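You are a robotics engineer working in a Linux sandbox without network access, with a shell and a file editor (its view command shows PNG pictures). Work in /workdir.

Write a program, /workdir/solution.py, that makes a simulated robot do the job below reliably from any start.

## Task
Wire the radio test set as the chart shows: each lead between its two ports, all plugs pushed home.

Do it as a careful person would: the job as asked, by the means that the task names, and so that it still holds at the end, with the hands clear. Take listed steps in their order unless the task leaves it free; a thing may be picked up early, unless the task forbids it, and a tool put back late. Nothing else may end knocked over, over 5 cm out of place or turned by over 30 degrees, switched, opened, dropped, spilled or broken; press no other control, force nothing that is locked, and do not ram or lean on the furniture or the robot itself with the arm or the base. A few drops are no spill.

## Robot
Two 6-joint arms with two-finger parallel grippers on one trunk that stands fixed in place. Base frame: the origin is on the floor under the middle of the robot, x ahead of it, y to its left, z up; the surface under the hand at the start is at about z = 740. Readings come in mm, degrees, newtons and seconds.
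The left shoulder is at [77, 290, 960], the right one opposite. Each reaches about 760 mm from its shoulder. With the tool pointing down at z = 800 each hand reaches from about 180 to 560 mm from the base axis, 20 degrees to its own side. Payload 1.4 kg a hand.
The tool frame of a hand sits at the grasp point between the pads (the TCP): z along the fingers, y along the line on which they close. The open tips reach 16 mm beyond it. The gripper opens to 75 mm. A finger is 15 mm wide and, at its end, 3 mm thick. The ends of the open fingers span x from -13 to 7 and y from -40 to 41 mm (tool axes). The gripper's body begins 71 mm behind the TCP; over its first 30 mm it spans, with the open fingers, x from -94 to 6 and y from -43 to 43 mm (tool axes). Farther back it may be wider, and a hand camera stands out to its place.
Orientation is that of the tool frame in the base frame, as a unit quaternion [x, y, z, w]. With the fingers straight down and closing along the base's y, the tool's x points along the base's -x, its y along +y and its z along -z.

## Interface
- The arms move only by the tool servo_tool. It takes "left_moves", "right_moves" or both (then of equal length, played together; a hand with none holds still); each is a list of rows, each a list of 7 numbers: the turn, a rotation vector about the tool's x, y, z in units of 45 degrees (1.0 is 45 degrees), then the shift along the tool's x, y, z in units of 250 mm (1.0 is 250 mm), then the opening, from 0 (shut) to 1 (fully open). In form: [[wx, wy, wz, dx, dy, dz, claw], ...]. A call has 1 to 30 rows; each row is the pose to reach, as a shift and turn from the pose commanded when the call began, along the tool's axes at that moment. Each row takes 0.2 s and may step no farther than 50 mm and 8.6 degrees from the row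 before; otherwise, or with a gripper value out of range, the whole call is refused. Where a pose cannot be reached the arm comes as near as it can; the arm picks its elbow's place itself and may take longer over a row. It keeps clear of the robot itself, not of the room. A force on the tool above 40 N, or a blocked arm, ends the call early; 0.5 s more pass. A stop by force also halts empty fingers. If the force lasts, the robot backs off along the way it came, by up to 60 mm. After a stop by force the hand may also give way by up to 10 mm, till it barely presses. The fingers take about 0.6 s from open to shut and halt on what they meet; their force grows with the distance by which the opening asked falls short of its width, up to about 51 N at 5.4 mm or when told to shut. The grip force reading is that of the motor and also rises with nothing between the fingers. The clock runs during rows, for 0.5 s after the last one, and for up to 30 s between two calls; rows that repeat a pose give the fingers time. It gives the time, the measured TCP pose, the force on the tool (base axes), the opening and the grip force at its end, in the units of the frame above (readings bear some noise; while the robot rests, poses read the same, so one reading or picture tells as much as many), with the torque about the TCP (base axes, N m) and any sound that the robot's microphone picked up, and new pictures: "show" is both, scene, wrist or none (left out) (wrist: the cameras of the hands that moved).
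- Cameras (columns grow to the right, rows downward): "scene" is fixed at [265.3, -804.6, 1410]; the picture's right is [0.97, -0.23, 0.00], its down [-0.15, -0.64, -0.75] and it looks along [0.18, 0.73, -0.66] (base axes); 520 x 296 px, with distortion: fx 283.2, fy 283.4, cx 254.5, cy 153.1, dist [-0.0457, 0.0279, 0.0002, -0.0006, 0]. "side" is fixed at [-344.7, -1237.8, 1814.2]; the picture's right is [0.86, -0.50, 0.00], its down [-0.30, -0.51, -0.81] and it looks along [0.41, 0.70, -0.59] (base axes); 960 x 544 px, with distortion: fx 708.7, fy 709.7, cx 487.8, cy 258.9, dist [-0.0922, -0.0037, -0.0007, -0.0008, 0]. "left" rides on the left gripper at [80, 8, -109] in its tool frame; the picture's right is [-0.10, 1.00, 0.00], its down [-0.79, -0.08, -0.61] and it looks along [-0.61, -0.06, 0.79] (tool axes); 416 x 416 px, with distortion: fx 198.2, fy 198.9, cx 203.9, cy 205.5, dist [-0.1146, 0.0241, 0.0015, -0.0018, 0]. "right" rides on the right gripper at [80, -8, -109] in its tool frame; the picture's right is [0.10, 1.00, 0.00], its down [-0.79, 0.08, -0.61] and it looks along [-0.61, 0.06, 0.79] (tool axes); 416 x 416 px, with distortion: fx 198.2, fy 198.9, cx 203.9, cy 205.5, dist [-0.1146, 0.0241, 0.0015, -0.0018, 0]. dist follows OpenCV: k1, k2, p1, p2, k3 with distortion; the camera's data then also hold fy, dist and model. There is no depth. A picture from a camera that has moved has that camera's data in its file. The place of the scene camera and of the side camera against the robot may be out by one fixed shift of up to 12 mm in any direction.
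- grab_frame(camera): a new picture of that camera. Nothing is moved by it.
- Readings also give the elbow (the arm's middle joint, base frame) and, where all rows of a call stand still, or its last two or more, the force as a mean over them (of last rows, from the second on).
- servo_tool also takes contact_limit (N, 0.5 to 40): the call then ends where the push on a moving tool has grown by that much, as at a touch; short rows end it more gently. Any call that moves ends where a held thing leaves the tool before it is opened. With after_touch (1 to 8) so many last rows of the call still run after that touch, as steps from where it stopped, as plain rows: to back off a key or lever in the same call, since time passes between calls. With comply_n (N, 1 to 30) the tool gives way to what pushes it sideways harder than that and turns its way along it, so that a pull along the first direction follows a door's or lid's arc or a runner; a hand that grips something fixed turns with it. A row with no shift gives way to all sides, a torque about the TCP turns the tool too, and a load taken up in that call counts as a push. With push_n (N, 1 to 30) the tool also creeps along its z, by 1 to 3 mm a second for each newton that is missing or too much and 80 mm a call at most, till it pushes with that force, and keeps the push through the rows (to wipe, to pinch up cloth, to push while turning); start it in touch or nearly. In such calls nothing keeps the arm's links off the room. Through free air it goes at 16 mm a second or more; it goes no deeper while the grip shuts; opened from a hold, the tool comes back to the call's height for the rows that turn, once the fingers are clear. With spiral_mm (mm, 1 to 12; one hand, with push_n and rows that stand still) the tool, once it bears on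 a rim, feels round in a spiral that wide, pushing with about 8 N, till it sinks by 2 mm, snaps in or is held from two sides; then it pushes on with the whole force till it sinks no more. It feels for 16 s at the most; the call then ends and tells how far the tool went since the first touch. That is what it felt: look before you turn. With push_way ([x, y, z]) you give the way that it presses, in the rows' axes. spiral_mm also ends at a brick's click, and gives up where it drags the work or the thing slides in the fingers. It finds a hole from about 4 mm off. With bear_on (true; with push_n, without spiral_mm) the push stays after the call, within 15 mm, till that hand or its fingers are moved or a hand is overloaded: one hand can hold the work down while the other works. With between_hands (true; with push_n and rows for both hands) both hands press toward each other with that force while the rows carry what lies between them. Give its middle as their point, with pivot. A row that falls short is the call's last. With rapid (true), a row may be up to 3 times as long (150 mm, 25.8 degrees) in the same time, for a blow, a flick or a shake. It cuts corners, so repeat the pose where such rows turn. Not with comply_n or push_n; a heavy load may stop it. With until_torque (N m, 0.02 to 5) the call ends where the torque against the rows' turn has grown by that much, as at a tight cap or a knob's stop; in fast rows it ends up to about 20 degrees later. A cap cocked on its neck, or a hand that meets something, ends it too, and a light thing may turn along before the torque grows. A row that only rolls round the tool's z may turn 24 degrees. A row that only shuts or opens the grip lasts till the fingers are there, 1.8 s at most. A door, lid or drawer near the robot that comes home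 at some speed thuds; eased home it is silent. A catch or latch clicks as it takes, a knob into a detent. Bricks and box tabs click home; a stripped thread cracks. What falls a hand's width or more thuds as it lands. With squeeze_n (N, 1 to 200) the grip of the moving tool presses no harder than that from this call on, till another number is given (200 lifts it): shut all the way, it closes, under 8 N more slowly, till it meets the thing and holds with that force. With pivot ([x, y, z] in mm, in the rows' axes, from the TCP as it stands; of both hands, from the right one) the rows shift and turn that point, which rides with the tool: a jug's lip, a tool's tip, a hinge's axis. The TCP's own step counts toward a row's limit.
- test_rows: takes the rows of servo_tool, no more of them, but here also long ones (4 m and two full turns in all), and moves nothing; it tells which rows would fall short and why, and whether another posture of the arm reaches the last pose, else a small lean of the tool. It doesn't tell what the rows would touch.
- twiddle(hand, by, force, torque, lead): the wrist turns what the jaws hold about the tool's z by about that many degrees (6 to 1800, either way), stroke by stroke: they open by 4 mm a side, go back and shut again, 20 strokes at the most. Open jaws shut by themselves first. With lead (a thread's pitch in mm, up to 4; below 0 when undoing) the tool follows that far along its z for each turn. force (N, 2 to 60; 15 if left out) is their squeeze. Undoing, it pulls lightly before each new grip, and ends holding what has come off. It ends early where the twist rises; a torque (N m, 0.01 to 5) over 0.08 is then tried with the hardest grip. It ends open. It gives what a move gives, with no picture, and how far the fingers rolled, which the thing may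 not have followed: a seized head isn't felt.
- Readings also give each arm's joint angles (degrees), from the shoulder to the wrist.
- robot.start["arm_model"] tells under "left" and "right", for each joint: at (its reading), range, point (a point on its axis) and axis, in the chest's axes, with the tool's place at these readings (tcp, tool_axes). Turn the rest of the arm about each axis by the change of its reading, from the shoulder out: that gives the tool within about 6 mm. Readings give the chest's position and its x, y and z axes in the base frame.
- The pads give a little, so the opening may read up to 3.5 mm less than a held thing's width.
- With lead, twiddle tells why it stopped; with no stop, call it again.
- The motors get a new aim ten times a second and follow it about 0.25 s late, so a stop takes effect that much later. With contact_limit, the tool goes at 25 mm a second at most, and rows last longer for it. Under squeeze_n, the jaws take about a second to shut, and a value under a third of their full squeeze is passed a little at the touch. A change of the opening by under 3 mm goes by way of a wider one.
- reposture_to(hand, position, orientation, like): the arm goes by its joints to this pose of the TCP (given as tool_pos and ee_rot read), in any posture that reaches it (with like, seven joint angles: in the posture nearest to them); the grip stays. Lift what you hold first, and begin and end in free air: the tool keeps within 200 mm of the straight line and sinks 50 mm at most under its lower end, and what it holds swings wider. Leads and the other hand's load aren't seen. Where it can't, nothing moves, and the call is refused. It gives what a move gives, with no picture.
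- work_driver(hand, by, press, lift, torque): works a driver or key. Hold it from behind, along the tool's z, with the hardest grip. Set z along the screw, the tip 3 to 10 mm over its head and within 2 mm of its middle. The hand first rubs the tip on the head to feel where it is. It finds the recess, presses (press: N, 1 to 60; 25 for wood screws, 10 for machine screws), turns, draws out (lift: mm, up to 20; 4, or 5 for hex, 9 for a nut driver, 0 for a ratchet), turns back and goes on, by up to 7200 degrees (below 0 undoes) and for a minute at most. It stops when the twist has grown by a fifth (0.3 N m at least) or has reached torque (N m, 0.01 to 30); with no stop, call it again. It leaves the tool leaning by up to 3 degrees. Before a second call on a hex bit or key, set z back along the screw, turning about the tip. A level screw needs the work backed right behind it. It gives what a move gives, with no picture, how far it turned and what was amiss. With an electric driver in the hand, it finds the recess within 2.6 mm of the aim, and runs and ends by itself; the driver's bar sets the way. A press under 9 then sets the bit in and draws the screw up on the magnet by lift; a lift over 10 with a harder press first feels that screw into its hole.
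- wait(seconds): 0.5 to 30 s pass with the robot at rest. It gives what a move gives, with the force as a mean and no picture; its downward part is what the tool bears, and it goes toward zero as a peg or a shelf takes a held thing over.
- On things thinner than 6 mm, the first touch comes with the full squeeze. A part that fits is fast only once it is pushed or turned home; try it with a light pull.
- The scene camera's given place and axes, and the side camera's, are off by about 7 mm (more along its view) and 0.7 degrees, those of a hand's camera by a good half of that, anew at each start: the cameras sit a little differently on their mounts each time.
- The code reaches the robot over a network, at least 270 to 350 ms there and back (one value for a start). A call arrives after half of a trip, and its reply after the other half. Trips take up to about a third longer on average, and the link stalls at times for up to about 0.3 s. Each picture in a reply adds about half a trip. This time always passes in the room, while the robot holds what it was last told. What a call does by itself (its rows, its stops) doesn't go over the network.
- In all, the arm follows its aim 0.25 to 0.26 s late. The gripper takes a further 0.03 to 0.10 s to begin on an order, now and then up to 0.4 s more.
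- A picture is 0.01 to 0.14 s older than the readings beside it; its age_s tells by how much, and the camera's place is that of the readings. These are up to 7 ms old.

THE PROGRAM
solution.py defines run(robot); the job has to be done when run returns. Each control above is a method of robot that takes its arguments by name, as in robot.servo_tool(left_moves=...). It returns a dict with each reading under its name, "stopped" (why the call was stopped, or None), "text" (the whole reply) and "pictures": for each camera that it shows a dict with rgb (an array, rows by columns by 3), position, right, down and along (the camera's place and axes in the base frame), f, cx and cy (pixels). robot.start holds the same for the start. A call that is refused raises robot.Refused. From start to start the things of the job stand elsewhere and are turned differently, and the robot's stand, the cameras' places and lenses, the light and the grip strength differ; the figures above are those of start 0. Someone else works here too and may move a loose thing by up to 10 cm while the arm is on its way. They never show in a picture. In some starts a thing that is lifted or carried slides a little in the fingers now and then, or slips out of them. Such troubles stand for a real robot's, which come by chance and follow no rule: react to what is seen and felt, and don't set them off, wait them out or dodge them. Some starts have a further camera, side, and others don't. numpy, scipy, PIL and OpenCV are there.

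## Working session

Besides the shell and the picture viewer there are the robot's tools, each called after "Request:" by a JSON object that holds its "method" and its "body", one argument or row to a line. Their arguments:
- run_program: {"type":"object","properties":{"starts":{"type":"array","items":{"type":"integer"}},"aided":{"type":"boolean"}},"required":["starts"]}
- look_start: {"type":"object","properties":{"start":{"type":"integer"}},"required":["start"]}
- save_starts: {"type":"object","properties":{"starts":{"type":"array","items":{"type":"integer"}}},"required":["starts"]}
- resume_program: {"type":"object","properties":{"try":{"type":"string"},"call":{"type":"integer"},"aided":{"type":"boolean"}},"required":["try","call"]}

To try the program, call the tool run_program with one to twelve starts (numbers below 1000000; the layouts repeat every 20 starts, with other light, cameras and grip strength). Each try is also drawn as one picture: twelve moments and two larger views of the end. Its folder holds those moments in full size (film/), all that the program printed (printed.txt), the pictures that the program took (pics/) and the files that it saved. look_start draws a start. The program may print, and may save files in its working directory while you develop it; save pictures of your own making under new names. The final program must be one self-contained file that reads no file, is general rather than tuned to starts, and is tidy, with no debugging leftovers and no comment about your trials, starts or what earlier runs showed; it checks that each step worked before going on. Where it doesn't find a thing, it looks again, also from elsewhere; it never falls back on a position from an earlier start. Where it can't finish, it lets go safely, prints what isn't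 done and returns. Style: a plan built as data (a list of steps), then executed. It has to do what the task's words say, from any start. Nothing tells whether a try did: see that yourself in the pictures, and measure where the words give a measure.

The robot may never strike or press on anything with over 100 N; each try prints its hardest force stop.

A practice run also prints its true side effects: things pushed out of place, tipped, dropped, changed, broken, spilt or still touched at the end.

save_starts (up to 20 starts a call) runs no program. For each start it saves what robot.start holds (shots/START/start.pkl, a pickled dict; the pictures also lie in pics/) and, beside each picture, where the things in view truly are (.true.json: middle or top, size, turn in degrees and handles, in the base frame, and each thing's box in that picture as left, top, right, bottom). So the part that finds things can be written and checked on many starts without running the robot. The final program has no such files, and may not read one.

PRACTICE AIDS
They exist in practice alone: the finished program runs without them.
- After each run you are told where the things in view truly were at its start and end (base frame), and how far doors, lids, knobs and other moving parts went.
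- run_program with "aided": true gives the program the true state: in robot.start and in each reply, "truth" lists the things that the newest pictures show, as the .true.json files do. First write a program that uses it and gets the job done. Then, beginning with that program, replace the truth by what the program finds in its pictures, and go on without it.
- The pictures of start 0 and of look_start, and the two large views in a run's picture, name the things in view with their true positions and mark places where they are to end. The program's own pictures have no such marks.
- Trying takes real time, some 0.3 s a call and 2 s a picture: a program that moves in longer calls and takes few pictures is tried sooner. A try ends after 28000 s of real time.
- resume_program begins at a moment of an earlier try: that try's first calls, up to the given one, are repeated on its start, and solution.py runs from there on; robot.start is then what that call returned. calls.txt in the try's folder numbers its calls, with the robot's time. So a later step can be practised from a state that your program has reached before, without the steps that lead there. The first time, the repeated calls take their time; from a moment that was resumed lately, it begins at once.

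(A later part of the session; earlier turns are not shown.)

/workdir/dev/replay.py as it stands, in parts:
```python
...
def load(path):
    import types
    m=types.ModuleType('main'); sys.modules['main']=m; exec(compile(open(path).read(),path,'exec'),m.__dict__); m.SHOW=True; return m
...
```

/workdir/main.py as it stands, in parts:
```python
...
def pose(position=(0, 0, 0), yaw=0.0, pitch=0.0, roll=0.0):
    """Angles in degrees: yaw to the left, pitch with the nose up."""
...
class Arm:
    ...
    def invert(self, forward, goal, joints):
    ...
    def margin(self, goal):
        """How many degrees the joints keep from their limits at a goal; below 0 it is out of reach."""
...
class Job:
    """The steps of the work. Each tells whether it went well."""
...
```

Request:
{"method": "run_program", "body": {
  "starts": [8,9,10,11,12,13,14,15],
  "aided": true
}}

```text
start 8: the program ran to its end; ended at 672 s after 242 calls; force stops 0; side effects: none; picture: runs/018_start8/film.png
truly, at the start (base frame, mm): yellow lead middle [248.0, 80.0, 743.0]; yellow plug middle [362.0, 115.0, 747.0], turned -94.0 degrees; yellow plug middle [357.0, 29.0, 747.0], turned -94.0 degrees; red lead middle [305.0, -27.0, 743.0]; red plug middle [420.0, 12.0, 747.0], turned -97.0 degrees; red plug middle [410.0, -73.0, 747.0], turned -97.0 degrees; blue lead middle [340.0, 199.0, 743.0]; blue plug middle [441.0, 258.0, 747.0], turned -81.0 degrees; blue plug middle [454.0, 173.0, 747.0], turned -81.0 degrees; orange lead middle [273.0, -445.0, 743.0]; orange plug middle [356.0, -361.0, 747.0], turned -66.0 degrees; orange plug middle [391.0, -440.0, 747.0], turned -66.0 degrees; white lead middle [268.0, -221.0, 743.0]; white plug middle [353.0, -140.0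, 747.0], turned -68.0 degrees; white plug middle [386.0, -220.0, 747.0], turned -68.0 degrees; black lead middle [235.0, -298.0, 744.0]
truly, at the end (base frame, mm): yellow lead middle [373.0, 121.0, 754.0]; yellow plug middle [468.0, 245.0, 770.0], turned -89.0 degrees; yellow plug middle [467.0, 0.0, 770.0], turned -92.0 degrees; red lead middle [373.0, 60.0, 756.0]; red plug middle [465.0, 190.0, 770.0], turned -90.0 degrees; red plug middle [465.0, -52.0, 770.0], turned -90.0 degrees; blue lead middle [373.0, 24.0, 754.0]; blue plug middle [465.0, 135.0, 770.0], turned -90.0 degrees; blue plug middle [465.0, -104.0, 770.0], turned -90.0 degrees; orange lead middle [375.0, -289.0, 755.0]; orange plug middle [465.0, -156.0, 770.0], turned -90.0 degrees; orange plug middle [465.0, -395.0, 770.0], turned -90.0 degrees; white lead middle [373.0, -319.0, 755.0]; white plug middle [465.0, -208.0, 770.0], turned -90.0 degrees; white plug middle [465.0, -450.0, 770.0], turned -90.0 degrees; black lead middle [374.0, -377.0, 754.0]
All six leads are plugged in.
calls 242 pics 63 real 843 in calls 803

start 9: the program ran to its end; ended at 738 s after 267 calls; force stops 0; side effects: none; picture: runs/018_start9/film.png
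truly, at the start (base frame, mm): yellow lead middle [308.0, 111.0, 743.0]; yellow plug middle [424.0, 141.0, 747.0], turned -96.0 degrees; yellow plug middle [414.0, 56.0, 747.0], turned -96.0 degrees; red lead middle [306.0, -84.0, 743.0]; red plug middle [397.0, -10.0, 747.0], turned -72.0 degrees; red plug middle [423.0, -92.0, 747.0], turned -72.0 degrees; blue lead middle [363.0, 206.0, 743.0]; blue plug middle [444.0, 278.0, 747.0], turned -60.0 degrees; blue plug middle [486.0, 203.0, 747.0], turned -60.0 degrees; orange lead middle [391.0, -548.0, 743.0]; orange plug middle [501.0, -508.0, 747.0], turned -92.0 degrees; orange plug middle [499.0, -594.0, 747.0], turned -91.0 degrees; white lead middle [364.0, -164.0, 743.0]; white plug middle [486.0, -132.0, 747.0], turned -114.0 degrees; white plug middle [451.0, -211.0, 747.0], turned -114.0 degrees; black lead middle [344.0, -384.0, 743.0]
truly, at the end (base frame, mm): yellow lead middle [426.0, 105.0, 758.0]; yellow plug middle [516.0, 244.0, 770.0], turned -85.0 degrees; yellow plug middle [517.0, -1.0, 770.0], turned -88.0 degrees; red lead middle [422.0, 70.0, 755.0]; red plug middle [515.0, 189.0, 770.0], turned -89.0 degrees; red plug middle [515.0, -52.0, 770.0], turned -91.0 degrees; blue lead middle [422.0, 20.0, 755.0]; blue plug middle [515.0, 135.0, 770.0], turned -90.0 degrees; blue plug middle [515.0, -104.0, 770.0], turned -90.0 degrees; orange lead middle [422.0, -284.0, 755.0]; orange plug middle [515.0, -157.0, 770.0], turned -87.0 degrees; orange plug middle [515.0, -396.0, 770.0], turned -88.0 degrees; white lead middle [424.0, -334.0, 754.0]; white plug middle [515.0, -208.0, 770.0], turned -90.0 degrees; white plug middle [515.0, -450.0, 770.0], turned -90.0 degrees; black lead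 middle [424.0, -374.0, 754.0]
All six leads are plugged in.
calls 267 pics 72 real 944 in calls 900

start 10: the program ran to its end; ended at 815 s after 305 calls; force stops 0; side effects: none; picture: runs/018_start10/film.png
truly, at the start (base frame, mm): yellow lead middle [376.0, 139.0, 743.0]; yellow plug middle [477.0, 202.0, 747.0], turned -79.0 degrees; yellow plug middle [494.0, 118.0, 747.0], turned -79.0 degrees; red lead middle [361.0, -44.0, 743.0]; red plug middle [453.0, 12.0, 747.0], turned -69.0 degrees; red plug middle [484.0, -68.0, 747.0], turned -69.0 degrees; blue lead middle [261.0, 136.0, 744.0]; blue plug middle [331.0, 232.0, 747.0], turned -57.0 degrees; blue plug middle [377.0, 157.0, 747.0], turned -58.0 degrees; orange lead middle [316.0, -461.0, 743.0]; orange plug middle [430.0, -431.0, 747.0], turned -97.0 degrees; orange plug middle [420.0, -517.0, 747.0], turned -97.0 degrees; white lead middle [310.0, -140.0, 743.0]; white plug middle [423.0, -107.0, 747.0], turned -96.0 degrees; white plug middle [415.0, -193.0, 747.0], turned -96.0 degrees; black lead middle [307.0, -340.0, 743.0]
truly, at the end (base frame, mm): yellow lead middle [423.0, 171.0, 753.0]; yellow plug middle [518.0, 295.0, 770.0], turned -90.0 degrees; yellow plug middle [517.0, 50.0, 770.0], turned -90.0 degrees; red lead middle [473.0, 75.0, 769.0]; red plug middle [515.0, 238.0, 770.0], turned -83.0 degrees; red plug middle [513.0, -5.0, 770.0], turned -79.0 degrees; blue lead middle [421.0, 68.0, 755.0]; blue plug middle [515.0, 185.0, 770.0], turned -90.0 degrees; blue plug middle [515.0, -53.0, 770.0], turned -95.0 degrees; orange lead middle [420.0, -226.0, 756.0]; orange plug middle [515.0, -107.0, 770.0], turned -87.0 degrees; orange plug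 middle [515.0, -345.0, 770.0], turned -90.0 degrees; white lead middle [423.0, -281.0, 755.0]; white plug middle [515.0, -158.0, 770.0], turned -89.0 degrees; white plug middle [515.0, -400.0, 770.0], turned -91.0 degrees; black lead middle [428.0, -313.0, 756.0]
All six leads are plugged in.
calls 305 pics 72 real 1304 in calls 1269

start 11: the program ran to its end; ended at 894 s after 333 calls; force stops 1, the hardest at 40 N; side effects: none; picture: runs/018_start11/film.png
truly, at the start (base frame, mm): yellow lead middle [352.0, -20.0, 745.0]; yellow plug middle [444.0, 57.0, 747.0], turned -71.0 degrees; yellow plug middle [473.0, -26.0, 747.0], turned -73.0 degrees; red lead middle [333.0, -41.0, 745.0]; red plug middle [456.0, 7.0, 747.0], turned -83.0 degrees; red plug middle [429.0, -78.0, 747.0], turned -84.0 degrees; blue lead middle [370.0, 277.0, 743.0]; blue plug middle [478.0, 324.0, 747.0], turned -88.0 degrees; blue plug middle [481.0, 238.0, 747.0], turned -88.0 degrees; orange lead middle [314.0, -441.0, 743.0]; orange plug middle [431.0, -426.0, 747.0], turned -104.0 degrees; orange plug middle [410.0, -509.0, 747.0], turned -104.0 degrees; white lead middle [319.0, -123.0, 743.0]; white plug middle [437.0, -127.0, 747.0], turned -113.0 degrees; white plug middle [403.0, -206.0, 747.0], turned -114.0 degrees; black lead middle [340.0, -318.0, 743.0]
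truly, at the end (base frame, mm): yellow lead middle [423.0, 176.0, 754.0]; yellow plug middle [518.0, 295.0, 770.0], turned -90.0 degrees; yellow plug middle [517.0, 50.0, 770.0], turned -91.0 degrees; red lead middle [422.0, 120.0, 757.0]; red plug middle [515.0, 240.0, 770.0], turned -90.0 degrees; red plug middle [515.0, -2.0, 770.0], turned -91.0 degrees; blue lead middle [422.0, 68.0, 754.0]; blue plug middle [515.0, 185.0, 770.0], turned -90.0 degrees; blue plug middle [515.0, -54.0, 770.0], turned -91.0 degrees; orange lead middle [427.0, -251.0, 758.0]; orange plug middle [513.0, -108.0, 770.0], turned -84.0 degrees; orange plug middle [515.0, -346.0, 770.0], turned -87.0 degrees; white lead middle [422.0, -280.0, 754.0]; white plug middle [515.0, -158.0, 770.0], turned -90.0 degrees; white plug middle [515.0, -400.0, 770.0], turned -91.0 degrees; black lead middle [428.0, -316.0, 755.0]
All six leads are plugged in.
calls 333 pics 81 real 1278 in calls 1234

start 12: the program ran to its end; ended at 1011 s after 388 calls; force stops 1, the hardest at 45 N; side effects: none; picture: runs/018_start12/film.png
truly, at the start (base frame, mm): yellow lead middle [288.0, 79.0, 743.0]; yellow plug middle [379.0, 156.0, 747.0], turned -71.0 degrees; yellow plug middle [408.0, 75.0, 747.0], turned -71.0 degrees; red lead middle [264.0, -44.0, 744.0]; red plug middle [348.0, 41.0, 747.0], turned -65.0 degrees; red plug middle [379.0, -39.0, 747.0], turned -67.0 degrees; blue lead middle [260.0, 259.0, 743.0]; blue plug middle [348.0, 337.0, 747.0], turned -70.0 degrees; blue plug middle [377.0, 256.0, 747.0], turned -70.0 degrees; orange lead middle [242.0, -294.0, 744.0]; orange plug middle [359.0, -302.0, 747.0], turned -115.0 degrees; orange plug middle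 [323.0, -380.0, 747.0], turned -115.0 degrees; white lead middle [307.0, -126.0, 744.0]; white plug middle [419.0, -97.0, 747.0], turned -96.0 degrees; white plug middle [413.0, -182.0, 747.0], turned -97.0 degrees; black lead middle [242.0, -211.0, 745.0]
truly, at the end (base frame, mm): yellow lead middle [373.0, 168.0, 754.0]; yellow plug middle [468.0, 295.0, 770.0], turned -90.0 degrees; yellow plug middle [467.0, 50.0, 770.0], turned -90.0 degrees; red lead middle [372.0, 119.0, 753.0]; red plug middle [465.0, 240.0, 770.0], turned -90.0 degrees; red plug middle [464.0, -2.0, 770.0], turned -91.0 degrees; blue lead middle [371.0, 66.0, 754.0]; blue plug middle [464.0, 185.0, 769.0], turned -90.0 degrees; blue plug middle [465.0, -54.0, 770.0], turned -90.0 degrees; orange lead middle [371.0, -230.0, 754.0]; orange plug middle [465.0, -106.0, 770.0], turned -90.0 degrees; orange plug middle [465.0, -345.0, 770.0], turned -90.0 degrees; white lead middle [373.0, -264.0, 756.0]; white plug middle [465.0, -158.0, 770.0], turned -90.0 degrees; white plug middle [463.0, -399.0, 770.0], turned -94.0 degrees; black lead middle [373.0, -332.0, 753.0]
All six leads are plugged in.
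calls 388 pics 101 real 1327 in calls 1260

start 13: the program ran to its end; ended at 1493 s after 595 calls; force stops 0; side effects: none; picture: runs/018_start13/film.png
truly, at the start (base frame, mm): yellow lead middle [297.0, 270.0, 743.0]; yellow plug middle [417.0, 280.0, 747.0], turned -106.0 degrees; yellow plug middle [393.0, 197.0, 747.0], turned -106.0 degrees; red lead middle [258.0, 126.0, 743.0]; red plug middle [378.0, 137.0, 747.0], turned -104.0 degrees; red plug middle [351.0, 60.0, 747.0], turned -105.0 degrees; blue lead middle [280.0, 405.0, 743.0]; blue plug middle [397.0, 418.0, 747.0], turned -105.0 degrees; blue plug middle [374.0, 335.0, 747.0], turned -105.0 degrees; orange lead middle [279.0, -220.0, 743.0]; orange plug middle [395.0, -201.0, 747.0], turned -102.0 degrees; orange plug middle [376.0, -286.0, 747.0], turned -102.0 degrees; white lead middle [276.0, 10.0, 743.0]; white plug middle [394.0, 1.0, 747.0], turned -118.0 degrees; white plug middle [354.0, -75.0, 747.0], turned -116.0 degrees; black lead middle [344.0, -111.0, 743.0]
truly, at the end (base frame, mm): yellow lead middle [373.0, 272.0, 755.0]; yellow plug middle [468.0, 395.0, 770.0], turned -90.0 degrees; yellow plug middle [468.0, 150.0, 770.0], turned -90.0 degrees; red lead middle [321.0, 78.0, 750.0]; red plug middle [367.0, 139.0, 747.0], turned -76.0 degrees; red plug middle [465.0, 98.0, 770.0], turned -90.0 degrees; blue lead middle [344.0, 143.0, 750.0]; blue plug middle [419.0, 241.0, 747.0], turned -105.0 degrees; blue plug middle [465.0, 46.0, 770.0], turned -91.0 degrees; orange lead middle [372.0, -132.0, 754.0]; orange plug middle [465.0, -6.0, 770.0], turned -89.0 degrees; orange plug middle [465.0, -245.0, 770.0], turned -90.0 degrees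; white lead middle [382.0, -164.0, 777.0]; white plug middle [465.0, -300.0, 770.0], turned -91.0 degrees; white plug middle [465.0, -58.0, 769.0], turned 90.0 degrees; black lead middle [376.0, -225.0, 756.0]
Not done: the red lead is not in the analyser's port TX.
Not done: the blue lead is not in the analyser's port RX.
calls 595 pics 163 real 1828 in calls 1719

start 14: the program ran to its end; ended at 707 s after 260 calls; force stops 0; side effects: none; picture: runs/018_start14/film.png
truly, at the start (base frame, mm): yellow lead middle [308.0, 149.0, 744.0]; yellow plug middle [410.0, 218.0, 747.0], turned -76.0 degrees; yellow plug middle [424.0, 133.0, 747.0], turned -78.0 degrees; red lead middle [288.0, 84.0, 743.0]; red plug middle [406.0, 93.0, 747.0], turned -105.0 degrees; red plug middle [380.0, 11.0, 747.0], turned -108.0 degrees; blue lead middle [284.0, 362.0, 743.0]; blue plug middle [394.0, 404.0, 747.0], turned -91.0 degrees; blue plug middle [393.0, 318.0, 747.0], turned -91.0 degrees; orange lead middle [370.0, -515.0, 743.0]; orange plug middle [443.0, -423.0, 747.0], turned -59.0 degrees; orange plug middle [486.0, -497.0, 747.0], turned -59.0 degrees; white lead middle [283.0, -66.0, 743.0]; white plug middle [398.0, -93.0, 747.0], turned -125.0 degrees; white plug middle [349.0, -163.0, 747.0], turned -125.0 degrees; black lead middle [297.0, -335.0, 743.0]
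truly, at the end (base frame, mm): yellow lead middle [379.0, 206.0, 757.0]; yellow plug middle [468.0, 345.0, 770.0], turned -90.0 degrees; yellow plug middle [467.0, 100.0, 770.0], turned -90.0 degrees; red lead middle [373.0, 177.0, 753.0]; red plug middle [465.0, 289.0, 770.0], turned -89.0 degrees; red plug middle [465.0, 48.0, 770.0], turned -92.0 degrees; blue lead middle [374.0, 127.0, 757.0]; blue plug middle [465.0, 235.0, 770.0], turned -90.0 degrees; blue plug middle [465.0, -4.0, 770.0], turned -91.0 degrees; orange lead middle [372.0, -176.0, 754.0]; orange plug middle [465.0, -56.0, 770.0], turned -89.0 degrees; orange plug middle [465.0, -295.0, 770.0], turned -90.0 degrees; white lead middle [371.0, -229.0, 758.0]; white plug middle [465.0, -108.0, 770.0], turned -90.0 degrees; white plug middle [465.0, -350.0, 770.0], turned -90.0 degrees; black lead middle [373.0, -283.0, 755.0]
All six leads are plugged in.
calls 260 pics 70 real 977 in calls 931

start 15: the program ran to its end; ended at 748 s after 267 calls; force stops 0; side effects: none; picture: runs/018_start15/film.png
truly, at the start (base frame, mm): yellow lead middle [375.0, 143.0, 743.0]; yellow plug middle [495.0, 139.0, 747.0], turned -113.0 degrees; yellow plug middle [461.0, 60.0, 747.0], turned -111.0 degrees; red lead middle [331.0, -133.0, 743.0]; red plug middle [408.0, -44.0, 747.0], turned -62.0 degrees; red plug middle [448.0, -120.0, 747.0], turned -62.0 degrees; blue lead middle [322.0, 161.0, 745.0]; blue plug middle [433.0, 201.0, 747.0], turned -87.0 degrees; blue plug middle [431.0, 123.0, 747.0], turned -90.0 degrees; orange lead middle [305.0, -515.0, 743.0]; orange plug middle [415.0, -475.0, 747.0], turned -91.0 degrees; orange plug middle [413.0, -561.0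, 747.0], turned -91.0 degrees; white lead middle [381.0, -264.0, 744.0]; white plug middle [479.0, -201.0, 747.0], turned -77.0 degrees; white plug middle [498.0, -284.0, 747.0], turned -80.0 degrees; black lead middle [365.0, -351.0, 744.0]
truly, at the end (base frame, mm): yellow lead middle [422.0, 77.0, 753.0]; yellow plug middle [517.0, 194.0, 770.0], turned -88.0 degrees; yellow plug middle [517.0, -50.0, 770.0], turned -92.0 degrees; red lead middle [423.0, 21.0, 754.0]; red plug middle [515.0, 140.0, 770.0], turned -90.0 degrees; red plug middle [515.0, -102.0, 770.0], turned -90.0 degrees; blue lead middle [455.0, -58.0, 765.0]; blue plug middle [515.0, 84.0, 770.0], turned -89.0 degrees; blue plug middle [515.0, -154.0, 770.0], turned -90.0 degrees; orange lead middle [421.0, -325.0, 756.0]; orange plug middle [515.0, -206.0, 770.0], turned -90.0 degrees; orange plug middle [515.0, -445.0, 770.0], turned -90.0 degrees; white lead middle [423.0, -377.0, 753.0]; white plug middle [515.0, -258.0, 770.0], turned -90.0 degrees; white plug middle [515.0, -500.0, 769.0], turned -90.0 degrees; black lead middle [433.0, -427.0, 764.0]
All six leads are plugged in.
calls 267 pics 79 real 972 in calls 914
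```

```bash
cd /workdir; python dev/brief.py 018_start13
```

```text
== survey left left [14, 8, 15] ['switch',
== survey right right [14, 9, 15] ['switch',
== take_stock
== clear white chamber AUX orange black
  15 62s L[.9,.88] [(342,-71,-26),(382,6,-28)] r body 7 18 0 3.5 c144 w0->(306,19,14) h0.88 d[1.5,0.2,0.8] s14.3
== orange chamber MAIN
  23 84s L[.77,.71] [(365,-283,-12),(384,-199,-12)] r work 0 c0 h0.67 d[-4.4,-1.5,-0.7] s14.3 i0.44/-0.7 p[0.3,-0.4,-0.4] SNAP
== orange switch C
  36 116s L[.79] [(383,-199,-14)] r work 0 c0 h0.7 d[0.2,-0.2,0.6] s14.3 i0.46/-0.6 p[2.,-0.7,-0.6] SNAP
== black switch DC
  47 146s L[.76,.7] [(441,-158,-1),(445,-71,-6)] r work 0 c0 h0.59 d[0.1,2.1,0.9] s14.6 i0.44/0.4 p[4.6,-0.6,-0.6] SNAP
== black chamber DC
  60 178s L[.8] [(442,-159,6)] r work 0 c0 h0.77 d[-1.8,-1.1,0.7] s14.6 i0.51/0.9 p[3.9,0.4,-0.7] SNAP
== white chamber AUX
  71 209s L[.89,.89] [(381,5,-26),(310,11,16)] r work 35 c11 h0.88 d[1.1,-1.1,-0.2] s14.3 i0.52/-0.9 p[2.1,0.7,-1.2] SNAP
== white switch D
  87 251sL[.68,('again',.0)] L[.87,.36] [(322,-167,93)] r body 7 18 0 0 c424 w309->(394,-167,-37) h0.84 d[-0.9,-0.5,4.6]
  95 274s L[.9] [(320,-172,104)] r cable 1 33 0 0 c788 w547->(374,-172,0) h0.75 d[1.,-1.1,1.1] s2.9
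  104 300s L[.88] [(348,-157,71)] r cable 4 33 0 0 c298 w366->(402,-67,0) h0.74 d[-1.1,0.8,-0.7] s1.6
  112 324s L[.89] [(384,-63,27)] r work 0 c34 h0.87 d[-1.6,0.5,-0.1] s14.3 i0.2/4.0 p[1.2,-0.4,-3.4] SNAP
== clear red switch A blue
  126 362s L[.85,.81] [(337,63,-18),(364,139,-14)] l body 0 18 0 0 c86 w0->(337,9,-18) h0.82 d[1.4,-1.2,-0.2] s14.3
== clear yellow analyser LAN blue red
  135 384s L[.7,.69] [(379,200,-16),(403,282,-16)] l body 0 33 0 0 c140 w0->(403,390,-16) h0.7 d[-2.9,-1.6,-0.5] s14.6
== blue switch B
  144 408s79,.77,('again',.0)] L[.82,.8] [(362,405,10),(383,421,-15)] l work 0 c0 h0.52 d[-1.6,-0.4,-0.3] s14.3 i0.46/-1.2 p[1.5,1.1,-0.8] SNAP
== blue analyser RX
  156 443s L[.73,('again',.0)] L[.87] [(364,363,87)] l body 7 18 0 0 c266 w101->(400,273,87) h0.76 d[0.3,-0.4,0.6] s14.3
  165 468s L[.84,.72] [(400,276,69)] l body 7 33 0 0 c253 w207->(400,312,-34) h0.75 d[0.1,-0.4,0.6] s14.3
  173 491s L[.9,.74] [(395,304,28)] l body 0 33 0 0 c281 w0->(395,322,-14) h0.85 d[-1.1,0.6,0.1] s14.3
  181 516s L[.9] [(395,320,33)] l body 0 48 0 0 c303 w0->(395,302,33) h0.77 d[1.2,0.9,-0.2] s14.3
  189 534s L[.89] [(395,303,34)] l body -7 33 0 0 c336 w0->(395,321,-16) h0.87 d[-0.6,0.4,-0.1] s14.3
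  198 556s L[.9] [(394,321,34)] l body 7 48 0 0 c350 w0->(412,303,34) h0.83 d[-0.6,0.1,-0.5] s14.3
  206 575s L[.9,.72] [(415,304,35)] l body -7 48 0 0 c387 w0->(397,304,-17) h0.76 d[-0.3,1.4,0.3] s14.3
FAILED
== red switch A
  215 598s L[.85,.79] [(334,12,-21),(365,138,-11)] l body 0 18 0 0 c64 w0->(352,12,-21) h0.81 d[-2.7,0.9,-2.2] s14.3
  223 616s L[.86,.79] [(352,11,-21),(365,137,-12)] l work 0 c0 h0.56 d[-0.7,0.7,-0.8] s14.3 i0.38/-4.1 p[1.9,0.5,-2.6] SNAP
== red analyser TX
  237 650s L[.86] [(365,138,-13)] l body 0 18 0 0 c297 w0->(347,156,-13) h0.84 d[0.5,-0.7,0.9] s14.3
  245 668s L[.85] [(349,159,-1)] l body 0 4 0 0 c333 w19->(349,141,-1) h0.83 d[-1.3,0.8,-1.,] s14.6
  253 684s L[.85] [(352,145,2)] l body 0 33 0 0 c349 w0->(352,163,2) h0.77 d[2.3,-1.3,0.8] s14.3
  262 704s L[.84] [(357,166,17)] l body -7 18 0 0 c378 w0->(357,148,17) h0.81 d[-1.5,1.7,-1.8] s14.3
  271 722s L[.84] [(362,148,16)] l body 7 18 0 0 c411 w0->(362,130,16) h0.83 d[0.,0.5,0.2] s14.3
  280 741s L[.86] [(362,132,13)] l body 7 4 0 0 c439 w0->(362,150,13) h0.85 d[-1.9,1.9,-1.,] s14.6
  288 758s L[.84] [(362,152,16)] l body -7 4 0 0 c463 w0->(362,134,16) h0.85 d[-1.2,1.7,-1.1] s14.8
FAILED
== yellow switch LAN
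  296 775s L[.72,.68] [(429,242,-31),(382,192,-24)] l work 0 c0 h0.54 d[-1.4,-2.8,-0.6] s14.3 i0.32/-1.4 p[3.1,0.3,-0.7] SNAP
== yellow analyser LAN
  310 809s L[.68,.66] [(430,243,-23)] l work 0 c17 h0.62 d[-1.6,-0.2,-0.3] s14.6 i0.43/-0.5 p[3.,0.6,-0.9] x i0.45/0.0 p[3.7,-0.3,-1.1] SNAP
== inspect ora0.75/0.1 whi0.83/0.5 bla0.81/1. ora0.78/0. whi0.64/2.1 bla0.84/-0.1 yel0.64/-0. red0.83/0.2 blu0.88/0.3 yel0.67/-0.4 red0.0/-0.8 blu0.0/-0.8
FAILED
== clear red analyser TX blue
== blue analyser RX
  335 882s L[.84] L[.68,('again',.0)] [(351,309,36)] l cable 4 33 0 0 c489 w313->(405,309,-18) h0.46 d[0.1,-2.1,-0.1] s1.8
  348 910s L[.93,.77] [(402,315,6)] l body 0 33 0 0 c233 w0->(402,279,6) h0.9 d[2.8,0.7,0.3] s14.3
  356 928s L[.92,.7] [(399,280,5)] l body 0 18 0 0 c255 w0->(399,262,5) h0.91 d[1.8,-1.7,25.3]
  365 946s L[.92] [(399,280,6)] l body -7 18 0 0 c262 w0->(399,262,6) h0.9 d[1.2,-0.5,0.4] s14.3
  373 963s L[.92] [(396,260,1)] l body 0 48 0 0 c294 w0->(396,242,1) h0.87 d[-2.6,0.1,-1.5] s14.3
  381 982s L[.93] [(399,242,-4)] l body 7 33 0 0 c322 w0->(399,260,-4) h0.91 d[1.7,-1.3,0.7] s14.3
  390 1001s L[.92] [(399,256,-5)] l body -7 33 0 0 c346 w0->(399,238,-5) h0.9 d[0.8,0.6,-0.4] s14.3
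FAILED
== red analyser TX
  398 1019s L[.86] [(375,147,19)] l body -7 33 0 0 c315 w20->(375,129,19) h0.77 d[0.5,-0.7,0.7] s14.3
  406 1037s L[.87] [(374,133,14)] l body 0 18 0 0 c335 w0->(374,115,14) h0.84 d[0.7,-0.9,0.2] s14.3
  414 1055s L[.87] [(375,117,8)] l body 0 33 0 0 c367 w0->(393,117,8) h0.78 d[0.4,-0.5,1.2] s14.3
  422 1072s L[.87] [(390,116,7)] l body -7 18 0 0 c392 w0->(372,116,7) h0.84 d[-1.1,-0.2,-1.1] s14.3
  430 1090s L[.87] [(373,118,6)] l body 0 4 0 0 c417 w0->(355,118,6) h0.85 d[-1.,0.8,-0.7] s14.8
  438 1106s L[.87] [(357,123,8)] l body 7 18 0 0 c445 w0->(375,123,8) h0.84 d[0.7,-0.2,0.,] s14.3
  447 1125s L[.87] [(377,121,8)] l body 0 48 0 0 c469 w0->(395,121,8) h0.61 d[0.2,0.5,0.3] s14.3
FAILED
== inspect ora0.75/0. whi0.82/0.6 bla0.82/1. ora0.8/-0.2 whi0.63/2. bla0.85/-0.1 yel0.63/-0.1 red0.83/0.1 blu0.88/0.2 yel0.63/-0.2 red0.0/-0.7 blu0.0/-1.3
FAILED
== red analyser TX
  461 1169s L[.86] [(399,117,4)] l body 0 33 0 0 c312 w0->(381,117,4) h0.81 d[1.3,0.1,0.5] s14.3
  470 1189s L[.87] [(378,116,1)] l body 0 18 0 0 c338 w0->(360,116,1) h0.84 d[-0.2,0.4,-0.2] s14.3
  478 1206s L[.88] [(363,117,2)] l body 0 4 0 0 c369 w0->(345,117,2) h0.85 d[-0.8,0.4,-1.1] s14.8
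  486 1222s L[.85] [(348,123,6)] l body 7 18 0 0 c397 w0->(366,123,6) h0.82 d[0.,-0.8,0.2] s14.3
  494 1239s L[.86] [(367,123,7)] l body -7 18 0 0 c417 w0->(385,123,7) h0.83 d[0.5,-1.,-0.,] s14.3
  502 1256s L[.88] [(386,122,6)] l body 0 48 0 0 c443 w0->(368,122,6) h0.57 d[-0.7,-0.,-0.9] s14.3
  510 1276s L[.87] [(367,124,7)] l body 7 4 0 0 c473 w0->(349,124,7) h0.85 d[-0.3,1.1,0.7] s14.6
FAILED
== blue analyser RX
  518 1293s L[.93] [(396,238,-9)] l body 0 18 0 0 c211 w0->(396,256,-9) h0.91 d[-1.9,-0.2,-1.2] s14.3
  526 1310s L[.92] [(397,254,-8)] l body 0 33 0 0 c239 w0->(397,236,-8) h0.9 d[2.7,-1.1,1.,] s14.3
  535 1330s L[.93] [(395,235,-10)] l body -7 18 0 0 c269 w0->(395,253,-10) h0.9 d[0.3,-0.1,0.8] s14.3
  543 1346s L[.93] [(396,250,-9)] l body 0 48 0 0 c296 w0->(396,268,-9) h0.84 d[-2.1,0.2,0.1] s14.3
  551 1365s L[.93] [(401,265,-7)] l body 7 33 0 0 c316 w0->(401,247,-7) h0.91 d[0.2,-1.5,0.6] s14.3
  559 1383s L[.93,.76] [(400,246,-10)] l body -7 33 0 0 c344 w0->(400,264,-10) h0.87 d[-1.6,-1.9,-0.3] s14.3
  567 1402s L[.93,.75] [(404,261,-8)] l body 7 48 0 0 c370 w0->(404,243,-8) h0.87 d[0.9,-0.1,0.4] s14.6
FAILED
== inspect ora0.78/-0.1 whi0.81/0.4 bla0.81/1.2 ora0.78/-0.3 whi0.62/2. bla0.84/0. yel0.65/0.4 red0.81/0.1 blu0.88/0.4 yel0.65/-0.1 red0.0/-0.7 blu0.0/-1.1
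FAILED
== red analyser TX
FAILED
== blue analyser RX
FAILED
== inspect ora0.77/-0. whi0.81/0.6 bla0.79/1.1 ora0.79/0.1 whi0.64/2. bla0.85/-0.1 yel0.63/-0.1 red0.83/0.1 blu0.88/0.2 yel0.61/0.1 red0.0/-0.7 blu0.0/-0.9
FAILED
== red analyser TX
FAILED
== blue analyser RX
FAILED
== inspect ora0.8/-0.7 whi0.81/0.5 bla0.79/0.8 ora0.79/-0.1 whi0.63/2. bla0.82/-0. yel0.65/-0.2 red0.82/0.1 blu0.88/0.2 yel0.64/-0.3 red0.0/-0.7 blu0.0/-0.9
FAILED
== release left
== release right
== park left
== park right
```

View /workdir/runs/018_start13/film.png

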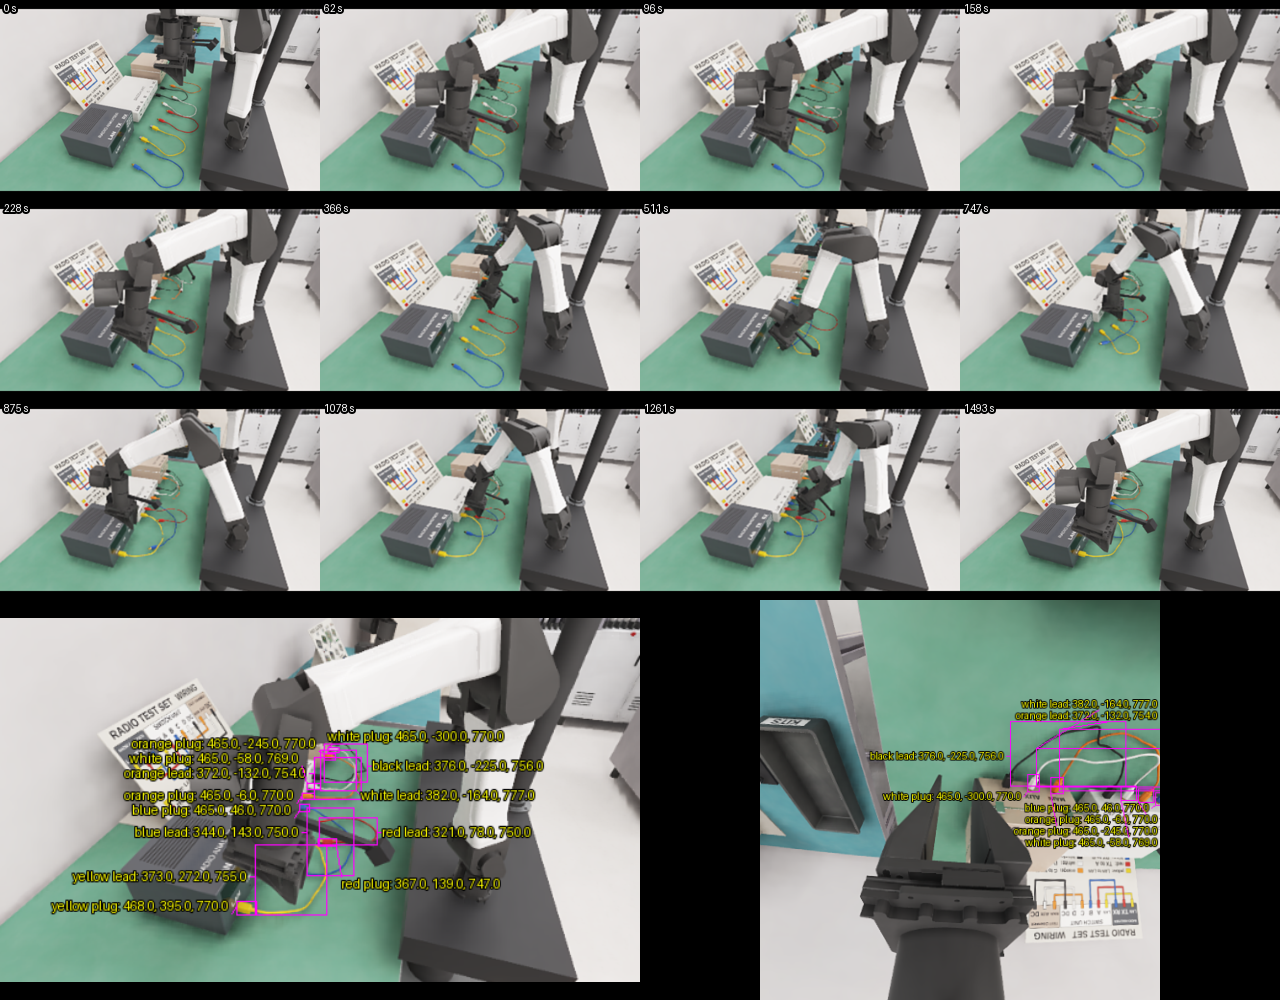

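```bash
cd /workdir; cat dev/replay.py; grep survey runs/018_start13/notes.txt | cut -c1-200; python - <<'EOF'
import pickle, numpy as np, main as m
s,log=pickle.load(open('runs/018_start13/log.pkl','rb'))
class R: start=s
job=m.Job(R); arm=job.arms['left']
for fx in (450,475,500,525):
  for y in (130,200,290,340,400):
    out=[]
    for x,t in ((8,0),(0,0),(-15,9),(-30,9),(-30,4)):
        g=m.pose((fx-16.7,y,771))@m.pose((x,0,0),0,t)@m.WORK
        out.append(round(arm.margin(g)))
    g=m.pose((fx-16.7,y,771))@m.pose((-30,0,0),0,9)@m.WORK
    j=arm.invert(arm.true,g,np.array([0,.4,2,0,1.57,0]))
    print(fx,y,out,np.degrees(j).round())
print(np.degrees(arm.limits).round().tolist())
# extremes seen
J=np.array([r['left_joint angles'] for n,k,r,t in log if isinstance(r,dict)]); print(J.min(0),J.max(0))
EOF
```

```text
"""replay a recorded try with a given build; hooks may be set by the caller"""
import pickle,sys,numpy as np
class End(BaseException): pass
class Replay:
    class Refused(Exception): pass
    def __init__(s,run,strict=False):
        s.start,s.log=pickle.load(open(f'/workdir/runs/{run}/log.pkl','rb')); s.k=0; s.strict=strict; s.last=s.start
    def count(s): return s.k
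    def __getattr__(s,name):
        def call(**kw):
            if s.k>=len(s.log): raise End('log ended')
            n,k,r,_=s.log[s.k]; s.k+=1
            if n!=name or set(k)!=set(kw): raise End(f'diverged at call {s.k}: {name} {list(kw)} vs {n} {list(k)}')
            if isinstance(r,tuple): raise s.Refused(r[1])
            s.last=r; return r
        return call
def load(path):
    import types
    m=types.ModuleType('main'); sys.modules['main']=m; exec(compile(open(path).read(),path,'exec'),m.__dict__); m.SHOW=True; return m
def states(run,calls=None,quiet=True,src=None):
    """replay; snapshots of scene and arms just before the call after each given one; all views"""
    import copy,io,contextlib
    m=load(src or f'/workdir/runs/{run}/main.py'); rb=Replay(run); arms={}; out={}; views={}
    init=m.Arm.__init__
    def new(s,*a): init(s,*a); arms[s.side]=s
    m.Arm.__init__=new
    vinit=m.View.__init__
    def vnew(s,*a,**k): vinit(s,*a,**k); views[rb.k]=s
    m.View.__init__=vnew
    def snap():
        sc=arms['left'].scene
        return copy.deepcopy(dict(scene={k:v for k,v in sc.__dict__.items()},**{k:{a:b for a,b in v.__dict__.items() if a not in('robot','scene','reply')} for k,v in arms.items()}))
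    class Spy:
        start=rb.start; Refused=rb.Refused; count=rb.count
        def __getattr__(s,name):
            def call(**kw):
                if calls is None or rb.k in calls: out[rb.k]=snap()
                if calls and rb.k>=max(calls): raise End('done')
                return getattr(rb,name)(**kw)
            return call
    with contextlib.redirect_stdout(io.StringIO() if quiet else sys.stdout):
        try: m.run(Spy())
        except End as e: why=str(e)
        else: why='ran'
    print('replay:',why)
    return m,rb,arms,out,views
== survey left
4 15s l survey left [14, 8, 15] ['switch', 'analyser'] [463. 20.6 -0.3 464.9 341.2 -0.1 0. 0. 0. ] f[-1. 3. 0.]
== survey right
8 34s r survey right [14, 9, 15] ['switch', 'analyser', 'chamber'] [471.3 22.4 -0.1 472.1 343. 0. 471. -297.3 0.1] f[-1. -3. 0.]
450 130 [40, 38, 29, 26, 29] [ 39.  27. 149. -46. 121.  24.]
450 200 [32, 30, 19, 16, 20] [ 25.  25. 159. -58. 111.  15.]
450 290 [27, 25, 14, 11, 14] [  3.  26. 164. -66.  92.   2.]
450 340 [28, 26, 15, 12, 15] [-11.  25. 163. -65.  81.  -6.]
450 400 [31, 30, 19, 16, 20] [-25.  26. 159. -58.  69. -15.]
475 130 [45, 44, 33, 31, 34] [ 36.  29. 144. -45. 119.  22.]
475 200 [37, 35, 25, 22, 25] [ 23.  27. 153. -55. 109.  13.]
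475 290 [33, 31, 20, 17, 20] [  2.  27. 158. -62.  92.   2.]
475 340 [34, 32, 21, 17, 21] [-10.  27. 158. -61.  82.  -5.]
475 400 [37, 35, 25, 22, 25] [-23.  27. 153. -55.  71. -13.]
500 130 [51, 49, 39, 35, 39] [ 33.  32. 140. -43. 117.  20.]
500 200 [43, 41, 31, 27, 31] [ 21.  29. 148. -52. 107.  12.]
500 290 [39, 37, 26, 22, 26] [  2.  28. 153. -58.  92.   1.]
500 340 [40, 38, 27, 23, 27] [ -9.  29. 152. -57.  83.  -5.]
500 400 [43, 41, 30, 27, 31] [-21.  30. 148. -52.  73. -12.]
525 130 [57, 55, 44, 41, 45] [ 31.  34. 134. -41. 115.  19.]
525 200 [50, 48, 36, 33, 37] [ 19.  32. 142. -49. 106.  11.]
525 290 [46, 44, 32, 28, 32] [  2.  31. 147. -54.  92.   1.]
525 340 [46, 44, 33, 29, 33] [ -8.  31. 146. -53.  83.  -4.]
525 400 [50, 48, 36, 33, 37] [-19.  32. 142. -49.  74. -11.]
[[-148.0, 173.0], [-88.0, 118.0], [2.0, 175.0], [-88.0, 88.0], [2.0, 178.0], [-118.0, 118.0]]
[-33.7  -6.1   0.   82.5 -60.1  66.9 -41.7] [ 54.2  40.4   0.  164.7  86.4 127.2  98.3]
```

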